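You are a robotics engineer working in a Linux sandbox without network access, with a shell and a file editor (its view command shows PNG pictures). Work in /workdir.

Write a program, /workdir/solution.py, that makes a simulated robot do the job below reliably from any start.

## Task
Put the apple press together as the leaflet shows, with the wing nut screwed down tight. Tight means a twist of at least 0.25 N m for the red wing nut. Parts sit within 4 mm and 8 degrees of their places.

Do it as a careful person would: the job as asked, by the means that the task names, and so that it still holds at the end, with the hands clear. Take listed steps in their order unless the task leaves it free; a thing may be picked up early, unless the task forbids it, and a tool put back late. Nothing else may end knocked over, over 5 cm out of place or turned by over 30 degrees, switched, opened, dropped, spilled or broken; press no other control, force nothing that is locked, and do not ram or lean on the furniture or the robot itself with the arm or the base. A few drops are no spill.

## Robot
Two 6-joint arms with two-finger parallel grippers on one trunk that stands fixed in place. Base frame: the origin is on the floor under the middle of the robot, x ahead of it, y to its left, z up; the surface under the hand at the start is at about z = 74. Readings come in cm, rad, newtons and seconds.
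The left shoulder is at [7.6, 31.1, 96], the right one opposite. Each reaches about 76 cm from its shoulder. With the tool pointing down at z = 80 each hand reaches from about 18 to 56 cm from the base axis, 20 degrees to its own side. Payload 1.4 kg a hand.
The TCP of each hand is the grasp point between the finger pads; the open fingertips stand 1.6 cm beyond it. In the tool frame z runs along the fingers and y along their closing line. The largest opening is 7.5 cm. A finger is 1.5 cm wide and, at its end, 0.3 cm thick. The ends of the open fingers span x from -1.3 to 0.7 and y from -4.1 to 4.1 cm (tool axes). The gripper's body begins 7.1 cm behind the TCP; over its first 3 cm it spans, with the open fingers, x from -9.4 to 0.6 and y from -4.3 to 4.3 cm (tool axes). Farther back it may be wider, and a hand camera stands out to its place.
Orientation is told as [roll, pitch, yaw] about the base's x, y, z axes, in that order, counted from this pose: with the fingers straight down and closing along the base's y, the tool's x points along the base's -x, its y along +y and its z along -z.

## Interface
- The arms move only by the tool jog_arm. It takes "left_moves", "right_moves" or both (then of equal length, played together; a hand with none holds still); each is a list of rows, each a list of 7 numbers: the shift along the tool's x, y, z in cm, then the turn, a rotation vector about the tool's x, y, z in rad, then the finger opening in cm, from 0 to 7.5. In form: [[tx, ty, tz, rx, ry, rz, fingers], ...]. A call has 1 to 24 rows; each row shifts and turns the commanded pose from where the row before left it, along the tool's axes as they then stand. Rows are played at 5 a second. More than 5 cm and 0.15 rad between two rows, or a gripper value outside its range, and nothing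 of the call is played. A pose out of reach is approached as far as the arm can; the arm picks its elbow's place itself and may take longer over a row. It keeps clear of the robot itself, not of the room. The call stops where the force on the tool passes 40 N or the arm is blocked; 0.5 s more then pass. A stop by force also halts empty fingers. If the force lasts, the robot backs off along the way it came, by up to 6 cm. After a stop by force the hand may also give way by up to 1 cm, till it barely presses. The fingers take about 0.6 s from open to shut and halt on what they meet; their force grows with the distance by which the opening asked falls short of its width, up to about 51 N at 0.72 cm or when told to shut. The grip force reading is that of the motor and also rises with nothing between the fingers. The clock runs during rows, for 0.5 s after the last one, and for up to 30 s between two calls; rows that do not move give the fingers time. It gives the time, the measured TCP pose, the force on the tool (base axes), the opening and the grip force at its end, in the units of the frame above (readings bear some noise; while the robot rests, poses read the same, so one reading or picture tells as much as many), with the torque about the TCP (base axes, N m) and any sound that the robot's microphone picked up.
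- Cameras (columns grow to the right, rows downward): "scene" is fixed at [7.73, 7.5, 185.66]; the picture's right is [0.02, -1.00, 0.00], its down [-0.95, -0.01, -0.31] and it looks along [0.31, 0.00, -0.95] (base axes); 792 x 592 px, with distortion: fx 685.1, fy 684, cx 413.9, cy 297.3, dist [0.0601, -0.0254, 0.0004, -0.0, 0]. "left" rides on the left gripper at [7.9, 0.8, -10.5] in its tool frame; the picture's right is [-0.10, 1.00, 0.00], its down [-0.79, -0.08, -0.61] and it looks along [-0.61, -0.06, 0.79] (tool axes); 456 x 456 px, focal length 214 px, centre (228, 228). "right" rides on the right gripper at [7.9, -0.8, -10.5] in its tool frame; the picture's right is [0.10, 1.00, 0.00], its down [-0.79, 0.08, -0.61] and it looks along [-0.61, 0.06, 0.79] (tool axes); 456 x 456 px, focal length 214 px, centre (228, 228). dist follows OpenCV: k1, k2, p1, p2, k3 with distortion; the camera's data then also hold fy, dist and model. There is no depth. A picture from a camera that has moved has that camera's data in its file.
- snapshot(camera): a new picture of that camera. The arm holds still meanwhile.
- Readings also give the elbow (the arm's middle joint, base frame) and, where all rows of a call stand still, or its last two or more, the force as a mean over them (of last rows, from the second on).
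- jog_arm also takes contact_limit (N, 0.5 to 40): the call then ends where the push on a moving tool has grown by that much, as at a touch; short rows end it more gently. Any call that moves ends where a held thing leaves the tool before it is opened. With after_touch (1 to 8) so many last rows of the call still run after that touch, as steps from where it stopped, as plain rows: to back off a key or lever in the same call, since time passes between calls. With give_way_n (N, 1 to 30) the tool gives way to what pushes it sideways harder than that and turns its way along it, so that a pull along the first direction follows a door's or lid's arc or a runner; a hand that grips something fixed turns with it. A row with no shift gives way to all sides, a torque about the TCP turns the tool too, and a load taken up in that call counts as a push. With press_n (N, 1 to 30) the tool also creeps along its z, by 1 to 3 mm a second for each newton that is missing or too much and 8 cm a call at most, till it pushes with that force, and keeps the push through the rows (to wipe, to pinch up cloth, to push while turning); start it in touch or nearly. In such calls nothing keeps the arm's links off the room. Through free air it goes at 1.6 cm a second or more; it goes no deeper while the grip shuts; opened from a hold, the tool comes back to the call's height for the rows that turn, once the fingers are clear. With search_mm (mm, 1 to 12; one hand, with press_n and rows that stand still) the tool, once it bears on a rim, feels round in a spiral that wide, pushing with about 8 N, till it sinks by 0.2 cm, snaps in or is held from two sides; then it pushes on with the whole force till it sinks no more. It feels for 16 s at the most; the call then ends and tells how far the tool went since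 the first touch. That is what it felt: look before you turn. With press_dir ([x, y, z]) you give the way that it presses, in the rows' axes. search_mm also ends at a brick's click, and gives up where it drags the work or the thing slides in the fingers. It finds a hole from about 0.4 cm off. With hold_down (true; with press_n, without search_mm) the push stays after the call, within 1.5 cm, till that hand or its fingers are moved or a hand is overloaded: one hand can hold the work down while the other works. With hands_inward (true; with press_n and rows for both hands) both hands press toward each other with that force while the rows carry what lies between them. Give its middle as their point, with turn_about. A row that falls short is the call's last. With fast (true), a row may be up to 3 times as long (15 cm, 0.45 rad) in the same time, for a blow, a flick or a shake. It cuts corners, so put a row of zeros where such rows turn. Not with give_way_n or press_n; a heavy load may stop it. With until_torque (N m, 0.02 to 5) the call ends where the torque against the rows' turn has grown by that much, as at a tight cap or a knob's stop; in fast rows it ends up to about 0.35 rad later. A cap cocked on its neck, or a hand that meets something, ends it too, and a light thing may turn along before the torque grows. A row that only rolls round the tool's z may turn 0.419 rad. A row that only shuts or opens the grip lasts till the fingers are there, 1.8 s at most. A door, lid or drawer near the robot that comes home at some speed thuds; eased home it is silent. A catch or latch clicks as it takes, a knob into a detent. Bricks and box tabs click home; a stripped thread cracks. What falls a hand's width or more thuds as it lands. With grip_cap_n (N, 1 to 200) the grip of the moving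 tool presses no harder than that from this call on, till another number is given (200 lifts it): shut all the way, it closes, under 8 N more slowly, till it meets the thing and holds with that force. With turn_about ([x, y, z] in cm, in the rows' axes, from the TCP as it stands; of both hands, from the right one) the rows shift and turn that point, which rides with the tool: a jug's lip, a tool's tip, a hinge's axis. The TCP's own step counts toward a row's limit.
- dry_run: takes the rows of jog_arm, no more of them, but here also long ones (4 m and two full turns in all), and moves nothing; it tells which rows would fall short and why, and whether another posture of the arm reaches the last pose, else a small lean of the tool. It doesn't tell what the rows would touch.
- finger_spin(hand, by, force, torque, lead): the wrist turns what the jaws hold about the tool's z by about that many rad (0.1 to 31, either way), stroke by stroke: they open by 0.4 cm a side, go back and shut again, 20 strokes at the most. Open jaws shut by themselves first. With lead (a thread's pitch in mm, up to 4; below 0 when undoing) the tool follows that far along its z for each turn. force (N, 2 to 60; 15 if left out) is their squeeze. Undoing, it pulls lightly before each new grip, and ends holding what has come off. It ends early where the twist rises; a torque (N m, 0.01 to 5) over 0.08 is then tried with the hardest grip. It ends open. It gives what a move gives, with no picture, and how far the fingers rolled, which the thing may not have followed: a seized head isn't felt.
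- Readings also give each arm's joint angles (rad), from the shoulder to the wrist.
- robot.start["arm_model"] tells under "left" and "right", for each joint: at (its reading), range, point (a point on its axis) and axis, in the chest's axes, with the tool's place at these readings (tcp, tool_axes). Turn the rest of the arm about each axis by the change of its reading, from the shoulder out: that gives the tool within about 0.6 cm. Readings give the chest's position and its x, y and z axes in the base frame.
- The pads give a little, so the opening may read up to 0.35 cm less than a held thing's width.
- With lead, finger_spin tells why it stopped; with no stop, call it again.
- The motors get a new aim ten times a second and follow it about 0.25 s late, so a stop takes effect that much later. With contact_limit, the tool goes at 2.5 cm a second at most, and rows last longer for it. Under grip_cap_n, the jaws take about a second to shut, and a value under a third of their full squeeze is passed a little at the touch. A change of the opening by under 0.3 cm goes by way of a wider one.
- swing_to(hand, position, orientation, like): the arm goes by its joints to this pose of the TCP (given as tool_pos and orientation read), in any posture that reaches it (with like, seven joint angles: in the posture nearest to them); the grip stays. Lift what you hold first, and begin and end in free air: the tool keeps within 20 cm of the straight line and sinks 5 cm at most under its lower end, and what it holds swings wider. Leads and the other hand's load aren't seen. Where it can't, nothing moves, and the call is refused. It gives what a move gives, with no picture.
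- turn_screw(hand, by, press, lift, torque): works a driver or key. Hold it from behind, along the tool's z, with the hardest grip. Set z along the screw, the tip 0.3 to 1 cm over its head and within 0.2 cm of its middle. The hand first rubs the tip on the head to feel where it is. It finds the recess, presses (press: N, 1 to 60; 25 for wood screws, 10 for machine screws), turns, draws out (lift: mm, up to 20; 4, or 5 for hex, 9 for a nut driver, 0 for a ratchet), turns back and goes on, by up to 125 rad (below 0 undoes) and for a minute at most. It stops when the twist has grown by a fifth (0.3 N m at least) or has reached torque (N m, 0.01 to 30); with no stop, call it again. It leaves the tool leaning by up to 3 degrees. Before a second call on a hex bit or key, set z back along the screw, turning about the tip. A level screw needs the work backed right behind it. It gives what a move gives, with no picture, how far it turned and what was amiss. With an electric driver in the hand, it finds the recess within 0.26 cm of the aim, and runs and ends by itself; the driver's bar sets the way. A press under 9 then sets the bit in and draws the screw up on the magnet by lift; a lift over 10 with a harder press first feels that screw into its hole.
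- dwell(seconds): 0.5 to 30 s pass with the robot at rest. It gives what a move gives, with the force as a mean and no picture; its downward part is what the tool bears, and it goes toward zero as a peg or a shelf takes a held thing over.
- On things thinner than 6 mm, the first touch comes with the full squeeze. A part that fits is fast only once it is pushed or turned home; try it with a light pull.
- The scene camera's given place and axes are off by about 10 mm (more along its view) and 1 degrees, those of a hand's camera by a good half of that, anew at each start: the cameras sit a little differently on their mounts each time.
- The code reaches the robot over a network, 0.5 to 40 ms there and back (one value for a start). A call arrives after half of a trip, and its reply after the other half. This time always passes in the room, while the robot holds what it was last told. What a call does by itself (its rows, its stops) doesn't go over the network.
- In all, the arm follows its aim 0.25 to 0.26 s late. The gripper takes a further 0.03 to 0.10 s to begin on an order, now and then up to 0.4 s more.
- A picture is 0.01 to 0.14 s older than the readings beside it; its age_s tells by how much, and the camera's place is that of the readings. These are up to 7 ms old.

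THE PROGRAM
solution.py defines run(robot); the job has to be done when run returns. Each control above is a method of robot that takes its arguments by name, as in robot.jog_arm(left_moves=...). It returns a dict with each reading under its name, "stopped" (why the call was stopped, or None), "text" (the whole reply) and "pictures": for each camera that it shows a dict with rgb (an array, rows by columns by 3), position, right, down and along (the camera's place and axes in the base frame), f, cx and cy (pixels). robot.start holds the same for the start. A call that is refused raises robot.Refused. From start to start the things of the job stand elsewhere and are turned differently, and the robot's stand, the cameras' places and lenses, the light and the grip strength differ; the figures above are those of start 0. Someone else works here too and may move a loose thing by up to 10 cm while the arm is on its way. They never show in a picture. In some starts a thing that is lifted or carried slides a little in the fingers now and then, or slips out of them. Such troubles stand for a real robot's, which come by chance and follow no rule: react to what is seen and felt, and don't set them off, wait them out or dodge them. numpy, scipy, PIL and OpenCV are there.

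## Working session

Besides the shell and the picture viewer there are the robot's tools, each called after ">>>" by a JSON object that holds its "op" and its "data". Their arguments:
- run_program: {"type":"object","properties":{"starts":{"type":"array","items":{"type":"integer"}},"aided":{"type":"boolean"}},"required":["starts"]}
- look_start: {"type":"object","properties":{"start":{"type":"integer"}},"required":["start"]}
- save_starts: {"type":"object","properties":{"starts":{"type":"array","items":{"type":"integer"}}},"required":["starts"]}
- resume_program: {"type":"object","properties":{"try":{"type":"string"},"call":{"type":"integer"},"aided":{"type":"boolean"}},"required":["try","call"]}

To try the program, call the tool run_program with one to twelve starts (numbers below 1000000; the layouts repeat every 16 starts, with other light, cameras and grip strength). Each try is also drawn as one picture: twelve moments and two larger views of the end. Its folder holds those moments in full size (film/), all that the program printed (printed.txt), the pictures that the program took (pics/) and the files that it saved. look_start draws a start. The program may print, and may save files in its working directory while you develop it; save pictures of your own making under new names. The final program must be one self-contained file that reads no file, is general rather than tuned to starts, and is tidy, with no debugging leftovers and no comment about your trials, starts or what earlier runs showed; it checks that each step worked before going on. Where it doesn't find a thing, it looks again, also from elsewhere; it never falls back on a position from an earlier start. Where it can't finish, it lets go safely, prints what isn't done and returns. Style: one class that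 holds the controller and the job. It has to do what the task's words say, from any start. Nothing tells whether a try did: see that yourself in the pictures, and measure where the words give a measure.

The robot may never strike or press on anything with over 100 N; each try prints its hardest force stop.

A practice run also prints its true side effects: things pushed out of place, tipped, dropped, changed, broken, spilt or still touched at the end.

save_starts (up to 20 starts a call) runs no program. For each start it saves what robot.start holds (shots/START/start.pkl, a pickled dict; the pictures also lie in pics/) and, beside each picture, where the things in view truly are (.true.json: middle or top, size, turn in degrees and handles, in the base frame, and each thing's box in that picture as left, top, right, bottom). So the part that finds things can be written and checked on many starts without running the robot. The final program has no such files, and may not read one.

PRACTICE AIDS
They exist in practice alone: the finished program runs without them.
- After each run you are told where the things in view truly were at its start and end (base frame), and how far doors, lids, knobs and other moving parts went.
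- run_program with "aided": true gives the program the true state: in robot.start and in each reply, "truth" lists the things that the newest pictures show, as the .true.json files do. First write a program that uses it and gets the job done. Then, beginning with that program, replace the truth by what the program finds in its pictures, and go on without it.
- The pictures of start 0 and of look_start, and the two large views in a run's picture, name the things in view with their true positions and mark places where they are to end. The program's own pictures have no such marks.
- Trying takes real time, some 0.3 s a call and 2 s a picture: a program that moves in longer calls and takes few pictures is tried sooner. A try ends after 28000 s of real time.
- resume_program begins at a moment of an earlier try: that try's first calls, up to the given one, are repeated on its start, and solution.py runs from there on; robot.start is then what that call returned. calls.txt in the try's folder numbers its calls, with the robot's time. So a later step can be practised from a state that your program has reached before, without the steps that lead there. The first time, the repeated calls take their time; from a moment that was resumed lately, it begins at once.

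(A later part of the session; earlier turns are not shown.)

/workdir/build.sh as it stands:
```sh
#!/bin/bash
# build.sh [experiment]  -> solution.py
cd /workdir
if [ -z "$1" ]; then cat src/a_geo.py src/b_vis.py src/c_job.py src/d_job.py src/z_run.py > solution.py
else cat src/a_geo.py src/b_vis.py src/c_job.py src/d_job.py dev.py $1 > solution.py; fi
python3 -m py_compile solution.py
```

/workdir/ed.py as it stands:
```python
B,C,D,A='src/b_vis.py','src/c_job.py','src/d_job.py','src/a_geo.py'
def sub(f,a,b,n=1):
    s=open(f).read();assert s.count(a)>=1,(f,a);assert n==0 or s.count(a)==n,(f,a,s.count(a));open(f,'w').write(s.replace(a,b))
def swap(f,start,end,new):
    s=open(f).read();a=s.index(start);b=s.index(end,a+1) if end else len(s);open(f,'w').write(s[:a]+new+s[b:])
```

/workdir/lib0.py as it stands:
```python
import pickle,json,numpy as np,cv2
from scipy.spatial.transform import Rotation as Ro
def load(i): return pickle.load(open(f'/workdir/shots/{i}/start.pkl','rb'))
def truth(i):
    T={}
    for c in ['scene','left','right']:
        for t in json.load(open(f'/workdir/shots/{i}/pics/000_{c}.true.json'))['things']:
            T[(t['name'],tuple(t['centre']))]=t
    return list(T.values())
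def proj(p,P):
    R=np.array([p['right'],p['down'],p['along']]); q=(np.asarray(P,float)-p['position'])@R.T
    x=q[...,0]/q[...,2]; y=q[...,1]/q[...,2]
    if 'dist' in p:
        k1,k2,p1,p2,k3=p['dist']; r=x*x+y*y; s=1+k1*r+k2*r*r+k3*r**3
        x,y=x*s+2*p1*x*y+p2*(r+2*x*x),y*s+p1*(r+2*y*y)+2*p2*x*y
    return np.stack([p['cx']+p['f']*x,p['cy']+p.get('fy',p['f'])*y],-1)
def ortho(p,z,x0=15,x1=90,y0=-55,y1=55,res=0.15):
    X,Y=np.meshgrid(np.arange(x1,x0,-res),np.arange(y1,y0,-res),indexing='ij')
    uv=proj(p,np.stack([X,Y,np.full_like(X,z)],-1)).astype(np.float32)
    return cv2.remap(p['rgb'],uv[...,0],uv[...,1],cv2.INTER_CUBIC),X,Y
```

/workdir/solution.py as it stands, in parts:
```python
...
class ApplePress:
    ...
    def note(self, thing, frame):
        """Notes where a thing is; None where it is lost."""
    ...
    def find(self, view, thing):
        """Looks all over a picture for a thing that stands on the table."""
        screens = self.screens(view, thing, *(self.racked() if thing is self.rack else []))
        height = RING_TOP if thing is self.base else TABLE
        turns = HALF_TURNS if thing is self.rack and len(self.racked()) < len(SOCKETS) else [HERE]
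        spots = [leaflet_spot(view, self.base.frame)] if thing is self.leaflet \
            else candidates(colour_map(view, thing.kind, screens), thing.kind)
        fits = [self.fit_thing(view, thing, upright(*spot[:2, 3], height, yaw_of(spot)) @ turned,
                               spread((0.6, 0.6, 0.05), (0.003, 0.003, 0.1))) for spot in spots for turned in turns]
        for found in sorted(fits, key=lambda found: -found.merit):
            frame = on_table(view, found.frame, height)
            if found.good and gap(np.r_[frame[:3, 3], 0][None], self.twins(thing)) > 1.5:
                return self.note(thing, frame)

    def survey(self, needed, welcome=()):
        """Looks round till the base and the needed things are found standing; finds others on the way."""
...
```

View /workdir/v/m.png

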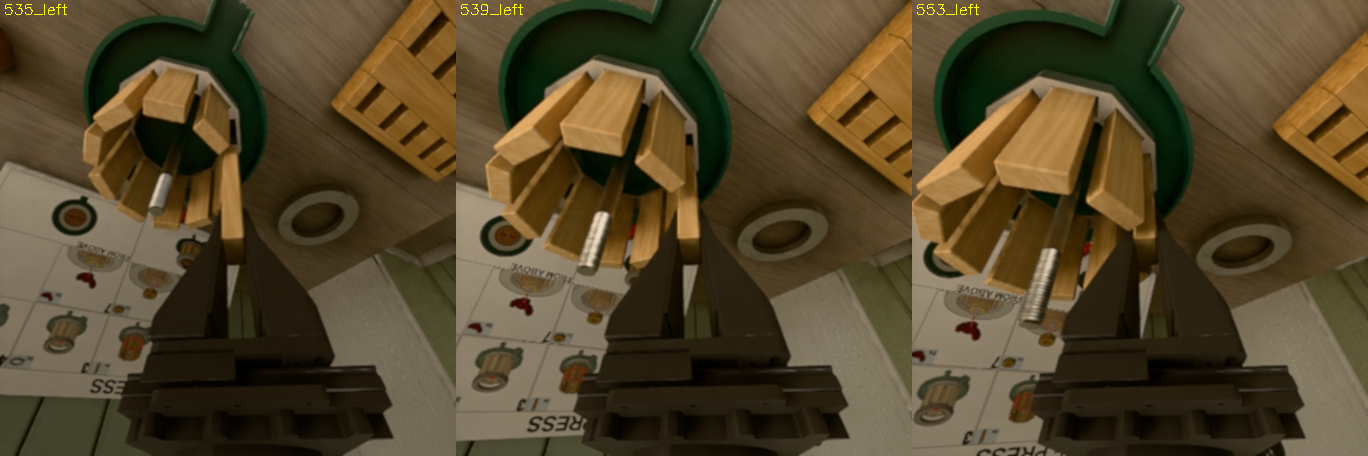

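```bash
cd /workdir && python3 - <<'P'
from ed import *
sub(C,"""                return self.note(thing, frame)
""","""                self.note(thing, frame)
                return
""")
P
./build.sh && cp -r src src_v9 && diff -r src_v8 src | grep '^[<>]' | cut -c1-130; grep -c "" solution.py; grep -n "print(\|open(\|pickle\|truth" solution.py
```

```text
< RACK, RACK_FLOOR = np.array([10.5, 5.6, 1.4]), 75.0
> RACK, RACK_FLOOR, RACK_STEP = np.array([10.5, 5.6, 1.4]), 75.0, np.array([4.2, 6.0, 0.0])
< RACK_PLACES = [pose((4.2 * column, 3.0 * row, RACK_FLOOR + STAVE[2] - TABLE))
<                for row in (-1, 1) for column in range(-2, 3)]
> RACK_PLACES = [pose(RACK_STEP * (column, row, 0) + (RACK_FLOOR + STAVE[2] - TABLE) * UP)
>                for row in (-0.5, 0.5) for column in range(-2, 3)]
< TRUNK = [box(pose((3, 0, 86.3)), (12, 41, 3)), *(tube(pose((6, 30 * side, 0)), 5.7, 89, 101) for side in (1, -1))]
> CHEST = box(pose((3, 0, 86.3)), (12.5, 41.5, 3.5))
> CHEST_GAP = 3.0  # the robot may refuse to bring a hand nearer
> TRUNK = [CHEST] + [tube(pose((6, 30 * side, 0)), 5.7, 89, 101) for side in (1, -1)]
>     balls = np.vstack([placed(shifted(frame, z * UP), BODY_BALLS) for z in (0, rise)])
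>     squeeze += 3 * (CHEST_GAP - gap(balls, [CHEST], CHEST_GAP))
<         self.things = [SimpleNamespace(kind=kind, frame=None, last=None, taken=None, slot=None, place=None, hand=None)
<                        for kind in [*FIXTURES, *(target.kind for target in PLACES)]]
>         self.things = [SimpleNamespace(kind=kind, frame=None, last=None, taken=None, slot=None, place=None, hand=None,
>                                        tries=0) for kind in [*FIXTURES, *(target.kind for target in PLACES)]]
<         found = fit(view, frame, self.shape(thing), doubt + self.blur(view, frame), screens)
>         doubt = doubt + self.blur(view, frame)
>         found = fit(view, frame, self.shape(thing), doubt, screens)
>         while thing is self.rack and found.share > 0.3:  # rows of staves also fit fairly well one place farther on
>             beside = max((fit(view, found.frame @ pose(way * RACK_STEP * axis), self.shape(thing), doubt, screens)
>                           for way in (1, -1) for axis in np.eye(3)[:2]), key=lambda beside: beside.merit)
>             if beside.merit <= found.merit + (0.01 if thing.frame is None else 0.07):
>                 break
>             found = beside
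<         found = max([found for found in fits if found.good], key=lambda found: found.merit, default=None)
<         if found:
<             self.note(thing, on_table(view, found.frame, height))
>         for found in sorted(fits, key=lambda found: -found.merit):
>             frame = on_table(view, found.frame, height)
>             if found.good and gap(np.r_[frame[:3, 3], 0][None], self.twins(thing)) > 1.5:
>                 self.note(thing, frame)
>                 return
>         thing.tries += 1
<         thing.slid = thing.checked = False
>         thing.slid, thing.checked, thing.tries = False, False, 0
>         if thing.kind == "stave" and 0.04 < lean_of(thing.frame) < 0.3:  # it would wedge in its slot if drawn aslant
>             foot = carry(self.pose_of(thing), -4 * UP)
>             self.steer(hand, upright(*foot + 4 * UP, yaw_of(self.pose_of(thing))) @ inverse(thing.in_hand), 1.0, 0.3)
<         spots.sort(key=lambda spot: np.hypot(spot[0] - 6, spot[1] - (0 if then else 30 * SIDE[hand])))
>         spots.sort(key=lambda spot: np.hypot(spot[0] - 34, spot[1] - (0 if then else 27 * SIDE[hand])))
<             if ways[-1].cost >= DEAD_END and things[0].slot is None:
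>             if things[0].slot is None and (ways[-1].cost >= DEAD_END or things[0].tries >= 2):
1987
1986:        print(f"Stopped, as {trouble}. Not done: {', '.join(press.undone())}.")
```

>>> {"op": "run_program", "data": {"starts": [204,205,200,209,212,208]}}

```text
start 204: the program ran to its end; ended at 1346 s after 781 calls; force stops 0; side effects: none; picture: runs/037_start204/film.png
truly, at the start (base frame, cm): beech stave middle [31.5, 30.9, 80.0], turned -90.0 degrees; beech stave middle [31.5, 26.7, 80.0], turned -90.0 degrees; beech stave middle [31.6, 22.5, 80.0], turned -90.0 degrees; beech stave middle [31.6, 18.3, 80.0], turned -90.0 degrees; beech stave middle [31.6, 14.1, 80.0], turned -90.0 degrees; beech stave middle [25.5, 30.8, 80.0], turned -90.0 degrees; beech stave middle [25.5, 26.6, 80.0], turned -90.0 degrees; beech stave middle [25.6, 22.4, 80.0], turned -90.0 degrees; beech stave middle [25.6, 18.2, 80.0], turned -90.0 degrees; beech stave middle [25.6, 14.0, 80.0], turned -90.0 degrees; steel hoop middle [48.7, 24.2, 74.9], turned 77.0 degrees; round pressing plate middle [33.9, -24.7, 76.1], turned -18.0 degrees; spacer block middle [39.2, -43.7, 75.7], turned 71.0 degrees; spacer block middle [47.5, -24.7, 75.7], turned -136.0 degrees; brass thrust collar middle [24.3, -24.6, 74.6], turned 58.0 degrees; red wing nut middle [58.9, 3.9, 75.5], turned 126.0 degrees
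truly, at the end (base frame, cm): beech stave middle [41.1, -8.2, 83.0], turned -126.0 degrees; beech stave middle [50.1, -1.7, 83.0], turned -162.0 degrees; beech stave middle [47.9, 1.1, 83.0], turned -126.0 degrees; beech stave middle [50.0, -5.3, 83.0], turned -18.0 degrees; beech stave middle [44.5, 2.3, 83.0], turned -90.0 degrees; beech stave middle [39.0, -5.3, 83.0], turned -162.0 degrees; beech stave middle [39.0, -1.7, 83.0], turned 162.0 degrees; beech stave middle [47.9, -8.1, 83.0], turned -54.0 degrees; steel hoop middle [44.5, -3.5, 87.3], turned 80.0 degrees; round pressing plate middle [44.6, -3.5, 80.1], turned -12.0 degrees; spacer block middle [44.6, -3.5, 84.0], turned 82.0 degrees; spacer block middle [44.6, -3.4, 87.5], turned -131.0 degrees; brass thrust collar middle [44.5, -3.4, 89.9], turned 59.0 degrees; red wing nut middle [44.5, -3.5, 92.0], turned 91.0 degrees

start 205: the program ran to its end; ended at 1222 s after 706 calls; force stops 0; side effects: none; picture: runs/037_start205/film.png
truly, at the start (base frame, cm): beech stave middle [32.7, 33.8, 80.0], turned -87.0 degrees; beech stave middle [32.9, 29.6, 80.0], turned -87.0 degrees; beech stave middle [33.1, 25.4, 80.0], turned -87.0 degrees; beech stave middle [33.3, 21.2, 80.0], turned -87.0 degrees; beech stave middle [33.6, 17.1, 80.0], turned -87.0 degrees; beech stave middle [26.7, 33.5, 80.0], turned -87.0 degrees; beech stave middle [26.9, 29.3, 80.0], turned -87.0 degrees; beech stave middle [27.1, 25.1, 80.0], turned -87.0 degrees; beech stave middle [27.4, 20.9, 80.0], turned -87.0 degrees; beech stave middle [27.6, 16.8, 80.0], turned -87.0 degrees; steel hoop middle [58.1, 31.8, 74.9], turned -122.0 degrees; round pressing plate middle [37.7, -23.5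, 76.1], turned -8.0 degrees; spacer block middle [61.7, -36.5, 75.7], turned 21.0 degrees; spacer block middle [33.2, -35.5, 75.7], turned 107.0 degrees; brass thrust collar middle [53.1, -25.7, 74.6], turned 44.0 degrees; stave stand middle [30.1, 25.3, 75.4], turned -87.0 degrees
truly, at the end (base frame, cm): beech stave middle [50.0, -5.3, 83.0], turned 162.0 degrees; beech stave middle [50.0, -1.8, 83.0], turned -162.0 degrees; beech stave middle [41.0, -8.2, 83.0], turned -126.0 degrees; beech stave middle [48.0, -8.2, 83.0], turned -54.0 degrees; beech stave middle [44.6, 2.2, 83.0], turned -90.0 degrees; beech stave middle [41.1, 1.2, 83.0], turned -54.0 degrees; beech stave middle [47.9, 1.1, 83.0], turned -126.0 degrees; beech stave middle [38.9, -5.3, 83.0], turned -162.0 degrees; beech stave middle [39.0, -1.7, 83.0], turned 162.0 degrees; steel hoop middle [44.4, -3.5, 87.3], turned -124.0 degrees; round pressing plate middle [44.6, -3.4, 80.1], turned -3.0 degrees; spacer block middle [44.6, -3.5, 84.0], turned 27.0 degrees; spacer block middle [44.5, -3.4, 87.5], turned 107.0 degrees; brass thrust collar middle [44.5, -3.6, 89.9], turned 53.0 degrees; red wing nut middle [44.5, -3.5, 92.0], turned 166.0 degrees; stave stand middle [30.1, 25.3, 75.4], turned -87.0 degrees

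start 200: the program ran to its end; ended at 1340 s after 793 calls; force stops 0; side effects: none; picture: runs/037_start200/film.png
truly, at the start (base frame, cm): beech stave middle [51.2, 39.1, 80.0], turned -89.0 degrees; beech stave middle [51.2, 34.9, 80.0], turned -89.0 degrees; beech stave middle [51.2, 30.7, 80.0], turned -89.0 degrees; beech stave middle [51.3, 26.5, 80.0], turned -89.0 degrees; beech stave middle [51.3, 22.3, 80.0], turned -89.0 degrees; beech stave middle [45.2, 39.0, 80.0], turned -89.0 degrees; beech stave middle [45.2, 34.8, 80.0], turned -89.0 degrees; beech stave middle [45.2, 30.6, 80.0], turned -89.0 degrees; beech stave middle [45.3, 26.4, 80.0], turned -89.0 degrees; beech stave middle [45.3, 22.2, 80.0], turned -89.0 degrees; steel hoop middle [67.0, 22.3, 74.9], turned -171.0 degrees; round pressing plate middle [55.9, -23.9, 76.1], turned 4.0 degrees; spacer block middle [43.7, -36.1, 75.7], turned -76.0 degrees; spacer block middle [71.4, -31.6, 75.7], turned 6.0 degrees; brass thrust collar middle [67.5, -22.2, 74.6], turned 170.0 degrees; red wing nut middle [51.6, -38.5, 75.5], turned -10.0 degrees
truly, at the end (base frame, cm): beech stave middle [62.8, 6.2, 83.0], turned -126.0 degrees; beech stave middle [59.5, 7.3, 83.0], turned -90.0 degrees; beech stave middle [56.1, 6.2, 83.0], turned -54.0 degrees; beech stave middle [54.0, -0.3, 83.0], turned -162.0 degrees; beech stave middle [62.9, -3.2, 83.0], turned -54.0 degrees; beech stave middle [54.0, 3.2, 83.0], turned 162.0 degrees; beech stave middle [65.0, 3.4, 83.0], turned -163.0 degrees; beech stave middle [59.6, -4.3, 83.0], turned -90.0 degrees; beech stave middle [56.1, -3.2, 83.0], turned -126.0 degrees; beech stave middle [65.0, -0.2, 83.0], turned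 -18.0 degrees; steel hoop middle [59.4, 1.7, 87.3], turned -169.0 degrees; round pressing plate middle [59.5, 1.5, 80.1], turned 15.0 degrees; spacer block middle [59.6, 1.5, 84.0], turned -40.0 degrees; spacer block middle [59.6, 1.5, 87.5], turned 40.0 degrees; brass thrust collar middle [59.5, 1.5, 89.9], turned 179.0 degrees; red wing nut middle [59.5, 1.5, 92.0], turned 17.0 degrees

start 209: the program ran to its end; ended at 1280 s after 850 calls; force stops 0; side effects: none; picture: runs/037_start209/film.png
truly, at the start (base frame, cm): beech stave middle [51.0, 38.8, 80.0], turned -81.0 degrees; beech stave middle [51.6, 34.6, 80.0], turned -81.0 degrees; beech stave middle [52.3, 30.5, 80.0], turned -81.0 degrees; beech stave middle [52.9, 26.3, 80.0], turned -81.0 degrees; beech stave middle [53.6, 22.2, 80.0], turned -81.0 degrees; beech stave middle [45.0, 37.8, 80.0], turned -81.0 degrees; beech stave middle [45.7, 33.7, 80.0], turned -81.0 degrees; beech stave middle [46.4, 29.5, 80.0], turned -81.0 degrees; beech stave middle [47.0, 25.4, 80.0], turned -81.0 degrees; beech stave middle [47.7, 21.2, 80.0], turned -81.0 degrees; steel hoop middle [68.7, 37.8, 74.9], turned 161.0 degrees; round pressing plate middle [64.6, -13.7, 76.1], turned 112.0 degrees; spacer block middle [45.1, -33.0, 75.7], turned 69.0 degrees; spacer block middle [55.1, -24.1, 75.7], turned -1.0 degrees; brass thrust collar middle [52.5, -15.7, 74.6], turned 88.0 degrees; red wing nut middle [64.4, -24.6, 75.5], turned -34.0 degrees
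truly, at the end (base frame, cm): beech stave middle [62.9, 11.2, 83.0], turned -126.0 degrees; beech stave middle [56.1, 1.8, 83.0], turned -126.0 degrees; beech stave middle [54.0, 4.7, 83.0], turned -161.0 degrees; beech stave middle [56.0, 11.2, 83.0], turned -54.0 degrees; beech stave middle [65.0, 8.3, 83.0], turned -162.0 degrees; beech stave middle [59.4, 0.6, 83.0], turned -90.0 degrees; beech stave middle [53.9, 8.3, 83.0], turned -18.0 degrees; beech stave middle [62.9, 1.8, 83.0], turned -54.0 degrees; beech stave middle [65.1, 4.7, 83.0], turned -18.0 degrees; steel hoop middle [59.5, 6.5, 87.4], turned 141.0 degrees; round pressing plate middle [59.5, 6.6, 80.1], turned 117.0 degrees; spacer block middle [59.6, 6.6, 87.5], turned 105.0 degrees; spacer block middle [59.5, 6.6, 84.0], turned 23.0 degrees; brass thrust collar middle [59.5, 6.5, 89.9], turned 89.0 degrees; red wing nut middle [45.4, -27.1, 75.5], turned -86.0 degrees; stave stand middle [49.3, 30.0, 75.4], turned -81.0 degrees
Stopped, as the same step keeps going wrong. Not done: 1 x nut not in place, nut not tight.

start 212: the program ran to its end; ended at 1447 s after 886 calls; force stops 0; side effects: none; picture: runs/037_start212/film.png
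truly, at the start (base frame, cm): beech stave middle [50.9, 32.3, 80.0], turned -93.0 degrees; beech stave middle [50.7, 28.1, 80.0], turned -93.0 degrees; beech stave middle [50.4, 23.9, 80.0], turned -93.0 degrees; beech stave middle [50.2, 19.7, 80.0], turned -93.0 degrees; beech stave middle [50.0, 15.6, 80.0], turned -93.0 degrees; beech stave middle [44.9, 32.7, 80.0], turned -93.0 degrees; beech stave middle [44.7, 28.5, 80.0], turned -93.0 degrees; beech stave middle [44.4, 24.3, 80.0], turned -93.0 degrees; beech stave middle [44.2, 20.1, 80.0], turned -93.0 degrees; beech stave middle [44.0, 15.9, 80.0], turned -93.0 degrees; steel hoop middle [64.7, 20.0, 74.9], turned -160.0 degrees; round pressing plate middle [68.9, -27.3, 76.1], turned -180.0 degrees; spacer block middle [47.4, -30.4, 75.7], turned -110.0 degrees; spacer block middle [59.3, -18.1, 75.7], turned 12.0 degrees; brass thrust collar middle [48.7, -19.4, 74.6], turned -131.0 degrees; red wing nut middle [40.3, -5.2, 75.5], turned -161.0 degrees
truly, at the end (base frame, cm): beech stave middle [56.1, -8.2, 83.0], turned -126.0 degrees; beech stave middle [62.9, 1.1, 83.0], turned -126.0 degrees; beech stave middle [54.0, -1.7, 83.0], turned -18.0 degrees; beech stave middle [54.0, -5.2, 83.0], turned -162.0 degrees; beech stave middle [63.0, -8.2, 83.0], turned -54.0 degrees; beech stave middle [65.0, -1.7, 83.0], turned -162.0 degrees; beech stave middle [59.5, -9.4, 83.0], turned -90.0 degrees; beech stave middle [59.5, 2.3, 83.0], turned -90.0 degrees; beech stave middle [56.1, 1.2, 83.0], turned -54.0 degrees; beech stave middle [65.0, -5.3, 83.0], turned -18.0 degrees; steel hoop middle [59.6, -3.4, 87.3], turned -147.0 degrees; round pressing plate middle [59.5, -3.4, 80.1], turned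 -180.0 degrees; spacer block middle [59.4, -3.5, 84.0], turned -80.0 degrees; spacer block middle [59.4, -3.4, 87.5], turned 27.0 degrees; brass thrust collar middle [59.4, -3.5, 89.9], turned -131.0 degrees; red wing nut middle [59.5, -3.5, 92.0], turned 133.0 degrees

start 208: the program ran to its end; ended at 1219 s after 723 calls; force stops 0; side effects: none; picture: runs/037_start208/film.png
truly, at the start (base frame, cm): beech stave middle [44.8, 30.9, 80.0], turned -101.0 degrees; beech stave middle [44.0, 26.7, 80.0], turned -101.0 degrees; beech stave middle [43.3, 22.6, 80.0], turned -101.0 degrees; beech stave middle [42.5, 18.5, 80.0], turned -101.0 degrees; beech stave middle [41.7, 14.3, 80.0], turned -101.0 degrees; beech stave middle [38.9, 32.0, 80.0], turned -101.0 degrees; beech stave middle [38.1, 27.8, 80.0], turned -101.0 degrees; beech stave middle [37.4, 23.7, 80.0], turned -101.0 degrees; beech stave middle [36.6, 19.6, 80.0], turned -101.0 degrees; beech stave middle [35.8, 15.4, 80.0], turned -101.0 degrees; steel hoop middle [57.1, 15.8, 74.9], turned 90.0 degrees; round pressing plate middle [42.3, -25.1, 76.1], turned -16.0 degrees; spacer block middle [36.5, -35.9, 75.7], turned -136.0 degrees; spacer block middle [56.1, -20.1, 75.7], turned -73.0 degrees; brass thrust collar middle [31.6, -11.3, 74.6], turned -32.0 degrees; red wing nut middle [45.5, -43.9, 75.5], turned -56.0 degrees
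truly, at the end (base frame, cm): beech stave middle [55.0, -1.7, 83.0], turned -163.0 degrees; beech stave middle [52.9, 1.1, 83.0], turned -126.0 degrees; beech stave middle [49.5, 2.3, 83.0], turned -91.0 degrees; beech stave middle [44.0, -1.8, 83.0], turned 162.0 degrees; beech stave middle [53.0, -8.2, 83.0], turned -54.0 degrees; beech stave middle [49.5, -9.2, 83.0], turned -90.0 degrees; beech stave middle [46.1, -8.1, 83.0], turned -126.0 degrees; beech stave middle [44.0, -5.3, 83.0], turned -162.0 degrees; beech stave middle [46.1, 1.2, 83.0], turned -54.0 degrees; beech stave middle [55.1, -5.2, 83.0], turned -18.0 degrees; steel hoop middle [49.5, -3.5, 87.3], turned 83.0 degrees; round pressing plate middle [49.6, -3.6, 80.1], turned -7.0 degrees; spacer block middle [49.6, -3.4, 84.0], turned -125.0 degrees; spacer block middle [49.6, -3.4, 87.5], turned -69.0 degrees; brass thrust collar middle [49.5, -3.4, 89.9], turned -38.0 degrees; red wing nut middle [49.5, -3.5, 92.0], turned 0.0 degrees
```

```bash
cd /workdir; ls runs/037_start209; head -3 runs/037_start209/calls.txt | cut -c1-200; awk '$1+0>=560' runs/037_start209/calls.txt | grep -n "snapshot\|stopped\|reach\|swing" | cut -c1-150 | head -60
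```

```text
calls.txt
film
film.png
pics
printed.txt
solution.py
1 1.8 s jog_arm
2 2.5 s swing_to
3 5.9 s jog_arm
2:561 870.9 s snapshot
5:564 879.3 s snapshot
13:572 893.4 s snapshot
17:576 902.5 s snapshot
20:579 909.5 s snapshot
35:594 923.7 s snapshot
44:603 937.3 s snapshot
50:609 954.7 s snapshot
57:616 966.8 s snapshot
71:630 981.2 s snapshot
75:634 985.8 s snapshot
81:640 1000.8 s snapshot
88:647 1012.3 s snapshot
102:661 1030.6 s snapshot
109:668 1039.9 s snapshot
123:682 1058.0 s snapshot
130:689 1067.4 s snapshot
144:703 1085.5 s snapshot
151:710 1094.9 s snapshot
165:724 1112.7 s snapshot
172:731 1122.1 s snapshot
187:746 1141.3 s snapshot
194:753 1150.7 s snapshot
209:768 1169.7 s snapshot
216:775 1179.1 s snapshot
230:789 1196.7 s snapshot
237:796 1206.1 s snapshot
251:810 1224.1 s snapshot
258:817 1233.4 s snapshot
272:831 1251.3 s snapshot
279:838 1260.8 s snapshot
```

View /workdir/runs/037_start209/film.png

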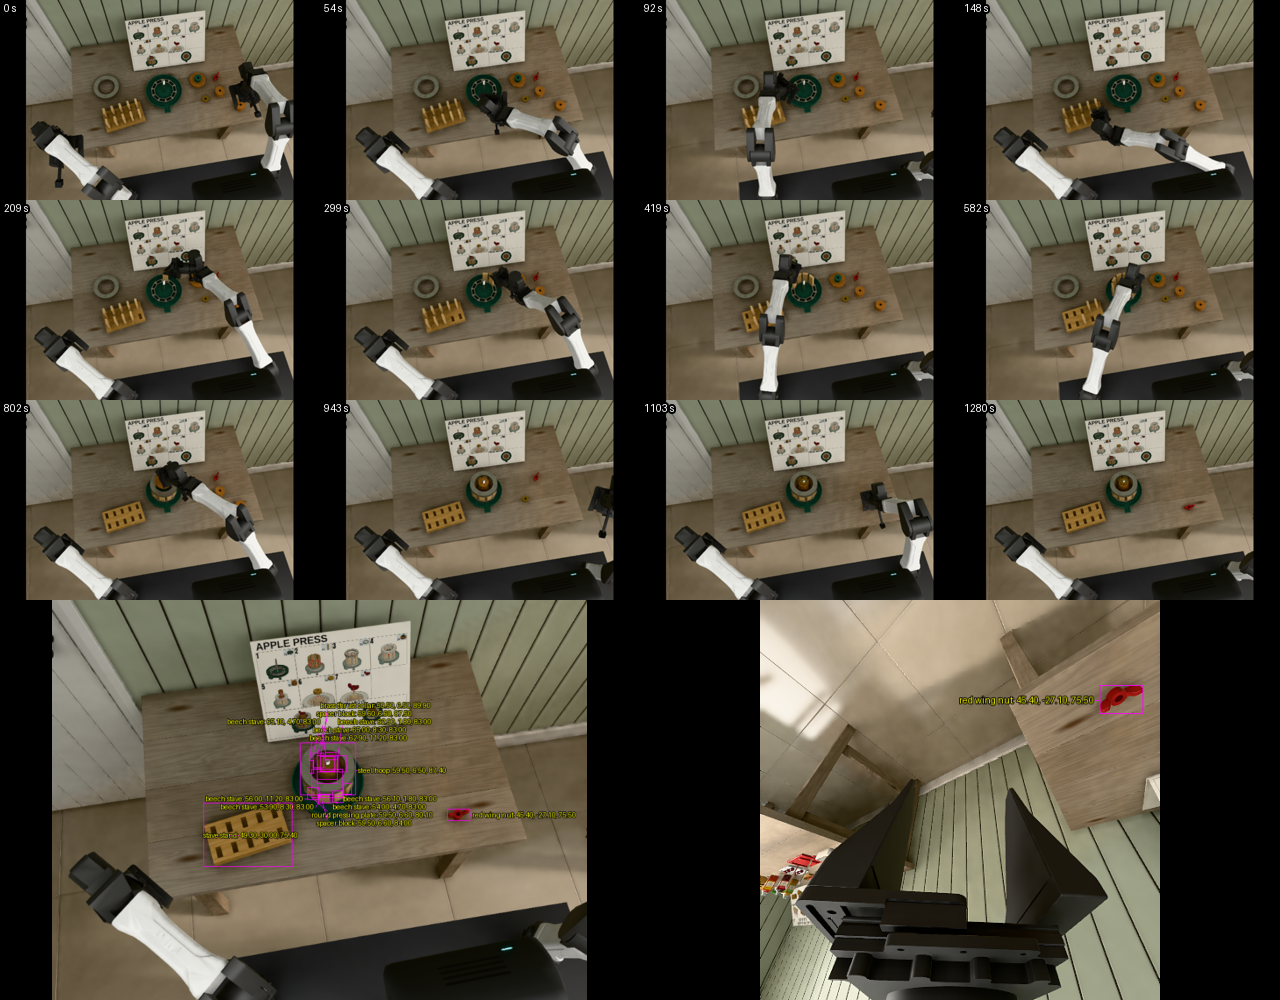

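```bash
cd /workdir; wc -l src/*.py solution.py; cat t10.py; cat t45.py; cat t46.py
```

```text
   350 src/a_geo.py
   528 src/b_vis.py
   559 src/c_job.py
   541 src/d_job.py
     9 src/z_run.py
  1987 solution.py
  3974 total
# offline planning test on all layouts
import time,sys,json
exec(open('solution.py').read())
from lib0 import truth,load
np.set_printoptions(suppress=True,precision=1,linewidth=200)
B=json.load(open('bases.json'))
KIND={'beech stave':('stave',0),'steel hoop':('hoop',.95),'round pressing plate':('plate',2.15),'spacer block':('spacer',1.75),'brass thrust collar':('collar',.6),'red wing nut':('nut',1.5)}
class R: Refused=Exception
def make(i):
    r=R();r.start=load(i);j=ApplePress(r);j.reading=dict(r.start)
    for h in HANDS: setp(j,h,tool((24, 47 * SIDE[h], 104), 0.7 * SIDE[h], 15 * DEG))
    v=view_of(r.start['pictures']['scene']);v.name='scene';j.first_base=HERE
    b=B[str(i)];j.note(j.base,upright(b[0],b[1],RING_TOP));j.first_base=j.base.frame
    j.doubt[:3,:3]*=1e-3;DEVIATIONS[:3]=[.06,.06,.003];j.see_base(v)
    j.find(v,j.leaflet);j.find(v,j.rack);T=truth(i);T=truth(112+i if i>3 else 128+i) if i in(8,13) else T
    for t in j.parts[10:]:
        c=[x for x in T if KIND.get(x['name'],[0])[0]==t.kind and all(o.frame is None or o.kind!=t.kind or np.linalg.norm(o.frame[:2,3]-x['centre'][:2])>1 for o in j.parts)]
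        j.note(t,upright(*c[0]['centre'][:2],TABLE,np.radians(c[0]['yaw'])) if c else upright(40,-12,TABLE))
    j.tabletop=cv2.convexHull(np.vstack([skin(s)[:, :2] for s in j.solids(j.leaflet)]).astype(np.float32))
    return j
def setp(j,h,f):
    j.reading[h+'_tool_pos']=f[:3,3];j.reading[h+'_orientation']=Rotation.from_matrix(f[:3,:3]@np.diag([-1.,1,-1])).as_euler('xyz');j.aim[h]=f
def trav(j,h,f):
    t=time.time();c=route(h,j.where(h),f,j.balls(h),j.obstacles(h),.15*len(j.load(h)),j.random);setp(j,h,f)
    return ('FAIL' if c is None else '%dc'%len(c))+('/%.0fs'%(time.time()-t) if time.time()-t>1.5 else '')
if __name__=='__main__':
  for i in map(int,sys.argv[1:]):
    j=make(i);out=[]
    while j.open_places():
        fr=j.open_places();k=PLACES[fr[0]].kind;t=time.time()
        w=j.plan_stave([s for s in j.loose('stave') if s.slot is None][:1] or j.racked()) if k=='stave' else j.plan_part(j.loose(k)[0],fr[0]);dt=time.time()-t
        if not np.isfinite(w.cost): out.append(k+' NOWAY');th=j.loose(k)[0];th.slot=None;th.place=fr[0];th.frame=j.base.frame@PLACES[fr[0]].frame;continue
        if not hasattr(w,'place'):
            r=j.best_rest(w.hand,w.thing,w.hold,w.then);w.thing.slot=None;j.note(w.thing,r.frame);out.append('relay %s %s %.0f'%(w.hand[0],r.frame[:2,3],w.cost)+' plan%.0fs'%dt);continue
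        h,th=w.hand,w.thing;o=OTHER[h];a=trav(j,o,tool((24, 47 * SIDE[o], 104), 0.7 * SIDE[o], 15 * DEG)) if j.where(o)[2,3]<103 else ''
        j.opening[h]=j.reading[h+'_gripper_width']=w.hold.width+1.6;g=th.frame@j.best_pick(h,th,w.hold)[1]@w.hold.frame
        b=trav(j,h,shifted(g,3.6*UP));th.hand=h;th.slot=None;th.in_hand=inverse(w.hold.frame);j.opening[h]=0;j.reading[h+'_gripper_width']=w.hold.width
        seat=j.base.frame@PLACES[w.place].frame@w.turned;c=trav(j,h,shifted(seat,(PLACES[w.place].mouth+1.3)*UP)@w.hold.frame)
        eye=carry(seat@w.hold.frame,j.mount[h][:3,3])+2.5*UP;bl=k=='stave' and hidden(j.solids(th),eye,carry(seat,[(0,0,-2),UP])).any();a+='FBLIND'*int(bl)
        j.note(th,seat);th.place=w.place;j.reading[h+'_gripper_width']=w.hold.width+.9
        setp(j,h,shifted(seat@w.hold.frame,(3.3+w.early if w.place<11 else max(3.3,94.75-(seat@w.hold.frame)[2,3]))*UP))
        out.append('%s%s%d:%.0f%s %s'%(w.place if k=='stave' else k[:3]+' ',h[0]+('T' if w.hold.width==1.2 else ''),round(np.arccos(-w.hold.frame[2,2])/DEG),w.cost,' e%.1f'%w.early if w.early else '',','.join(x for x in(a,b,c) if 'F' in x or '/' in x))+(' plan%.0fs'%dt if dt>6 else ''))
    h,hold,first=j.plan_strokes();print(i,'|'.join(out),'| strokes',h,round(np.arccos(-hold.frame[2,2])/DEG),round(first/DEG),flush=True)
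# round parts: plans and moves on all layouts
import sys;A=sys.argv[1:];sys.argv=sys.argv[:1];__name__='x'
exec(open('t10.py').read())
for i in map(int,A):
    j=make(i);o=[]
    for k,t in enumerate(j.parts):
        if k>9:
            w=j.plan_part(t,k);s='%s %s'%(t.kind[:3],'NOWAY' if not np.isfinite(w.cost) else '%s%d:%.0f'%(w.hand[0],round(np.arccos(-w.hold.frame[2,2])/DEG),w.cost))
            if w.cost>=DEAD_END:
                m=j.plan_move(t);s+=' MOVE %s'%('NOWAY' if m is NO_WAY else '%s%d w%.1f:%.0f'%(m.hand[0],round(np.arccos(-m.hold.frame[2,2])/DEG),m.hold.width,m.cost))
            o.append(s)
        t.slot=None;t.frame=j.base.frame@PLACES[k].frame;t.place=k
    print(i,' | '.join(o),flush=True)
import sys;A=sys.argv[1:];sys.argv=sys.argv[:1];__name__='x'
exec(open('t10.py').read())
j=make(13);t=j.nut;t.frame=upright(25.2,-47.2,TABLE,163*DEG);print(t.frame[:3,3],yaw_of(t.frame)/DEG,[ (p.kind,p.frame[:2,3]) for p in j.parts[10:]])
for p in j.parts[:-1]: p.slot=None;p.frame=j.base.frame.copy()
j=make(13);t=j.nut
for k,p in enumerate(j.parts[:-1]): p.slot=None;p.frame=j.base.frame@PLACES[k].frame;p.place=k
for x,y,yaw in((25.2,-47.2,163),(24.8,-46.8,160),(25.6,-47.6,147)):
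    t.frame=upright(x,y,TABLE,yaw*DEG)
    d=lambda w:'NOWAY' if w is NO_WAY else '%s tilt %d w%.1f cost %.0f'%(w.hand[0],round(np.arccos(-w.hold.frame[2,2])/DEG),w.hold.width,w.cost)
    m=j.plan_move(t);print(d(j.plan_part(t,15)),'|',d(m),j.best_rest(m.hand,t,m.hold).frame[:3,3] if m is not NO_WAY else '')
for i in range(16):
    T=truth(i);print(i,[n for n,c in (('hoop',1),('plate',1),('spacer',2),('collar',1),('nut',1)) if sum(n in x['name'] for x in T)<c],end=' ')
```

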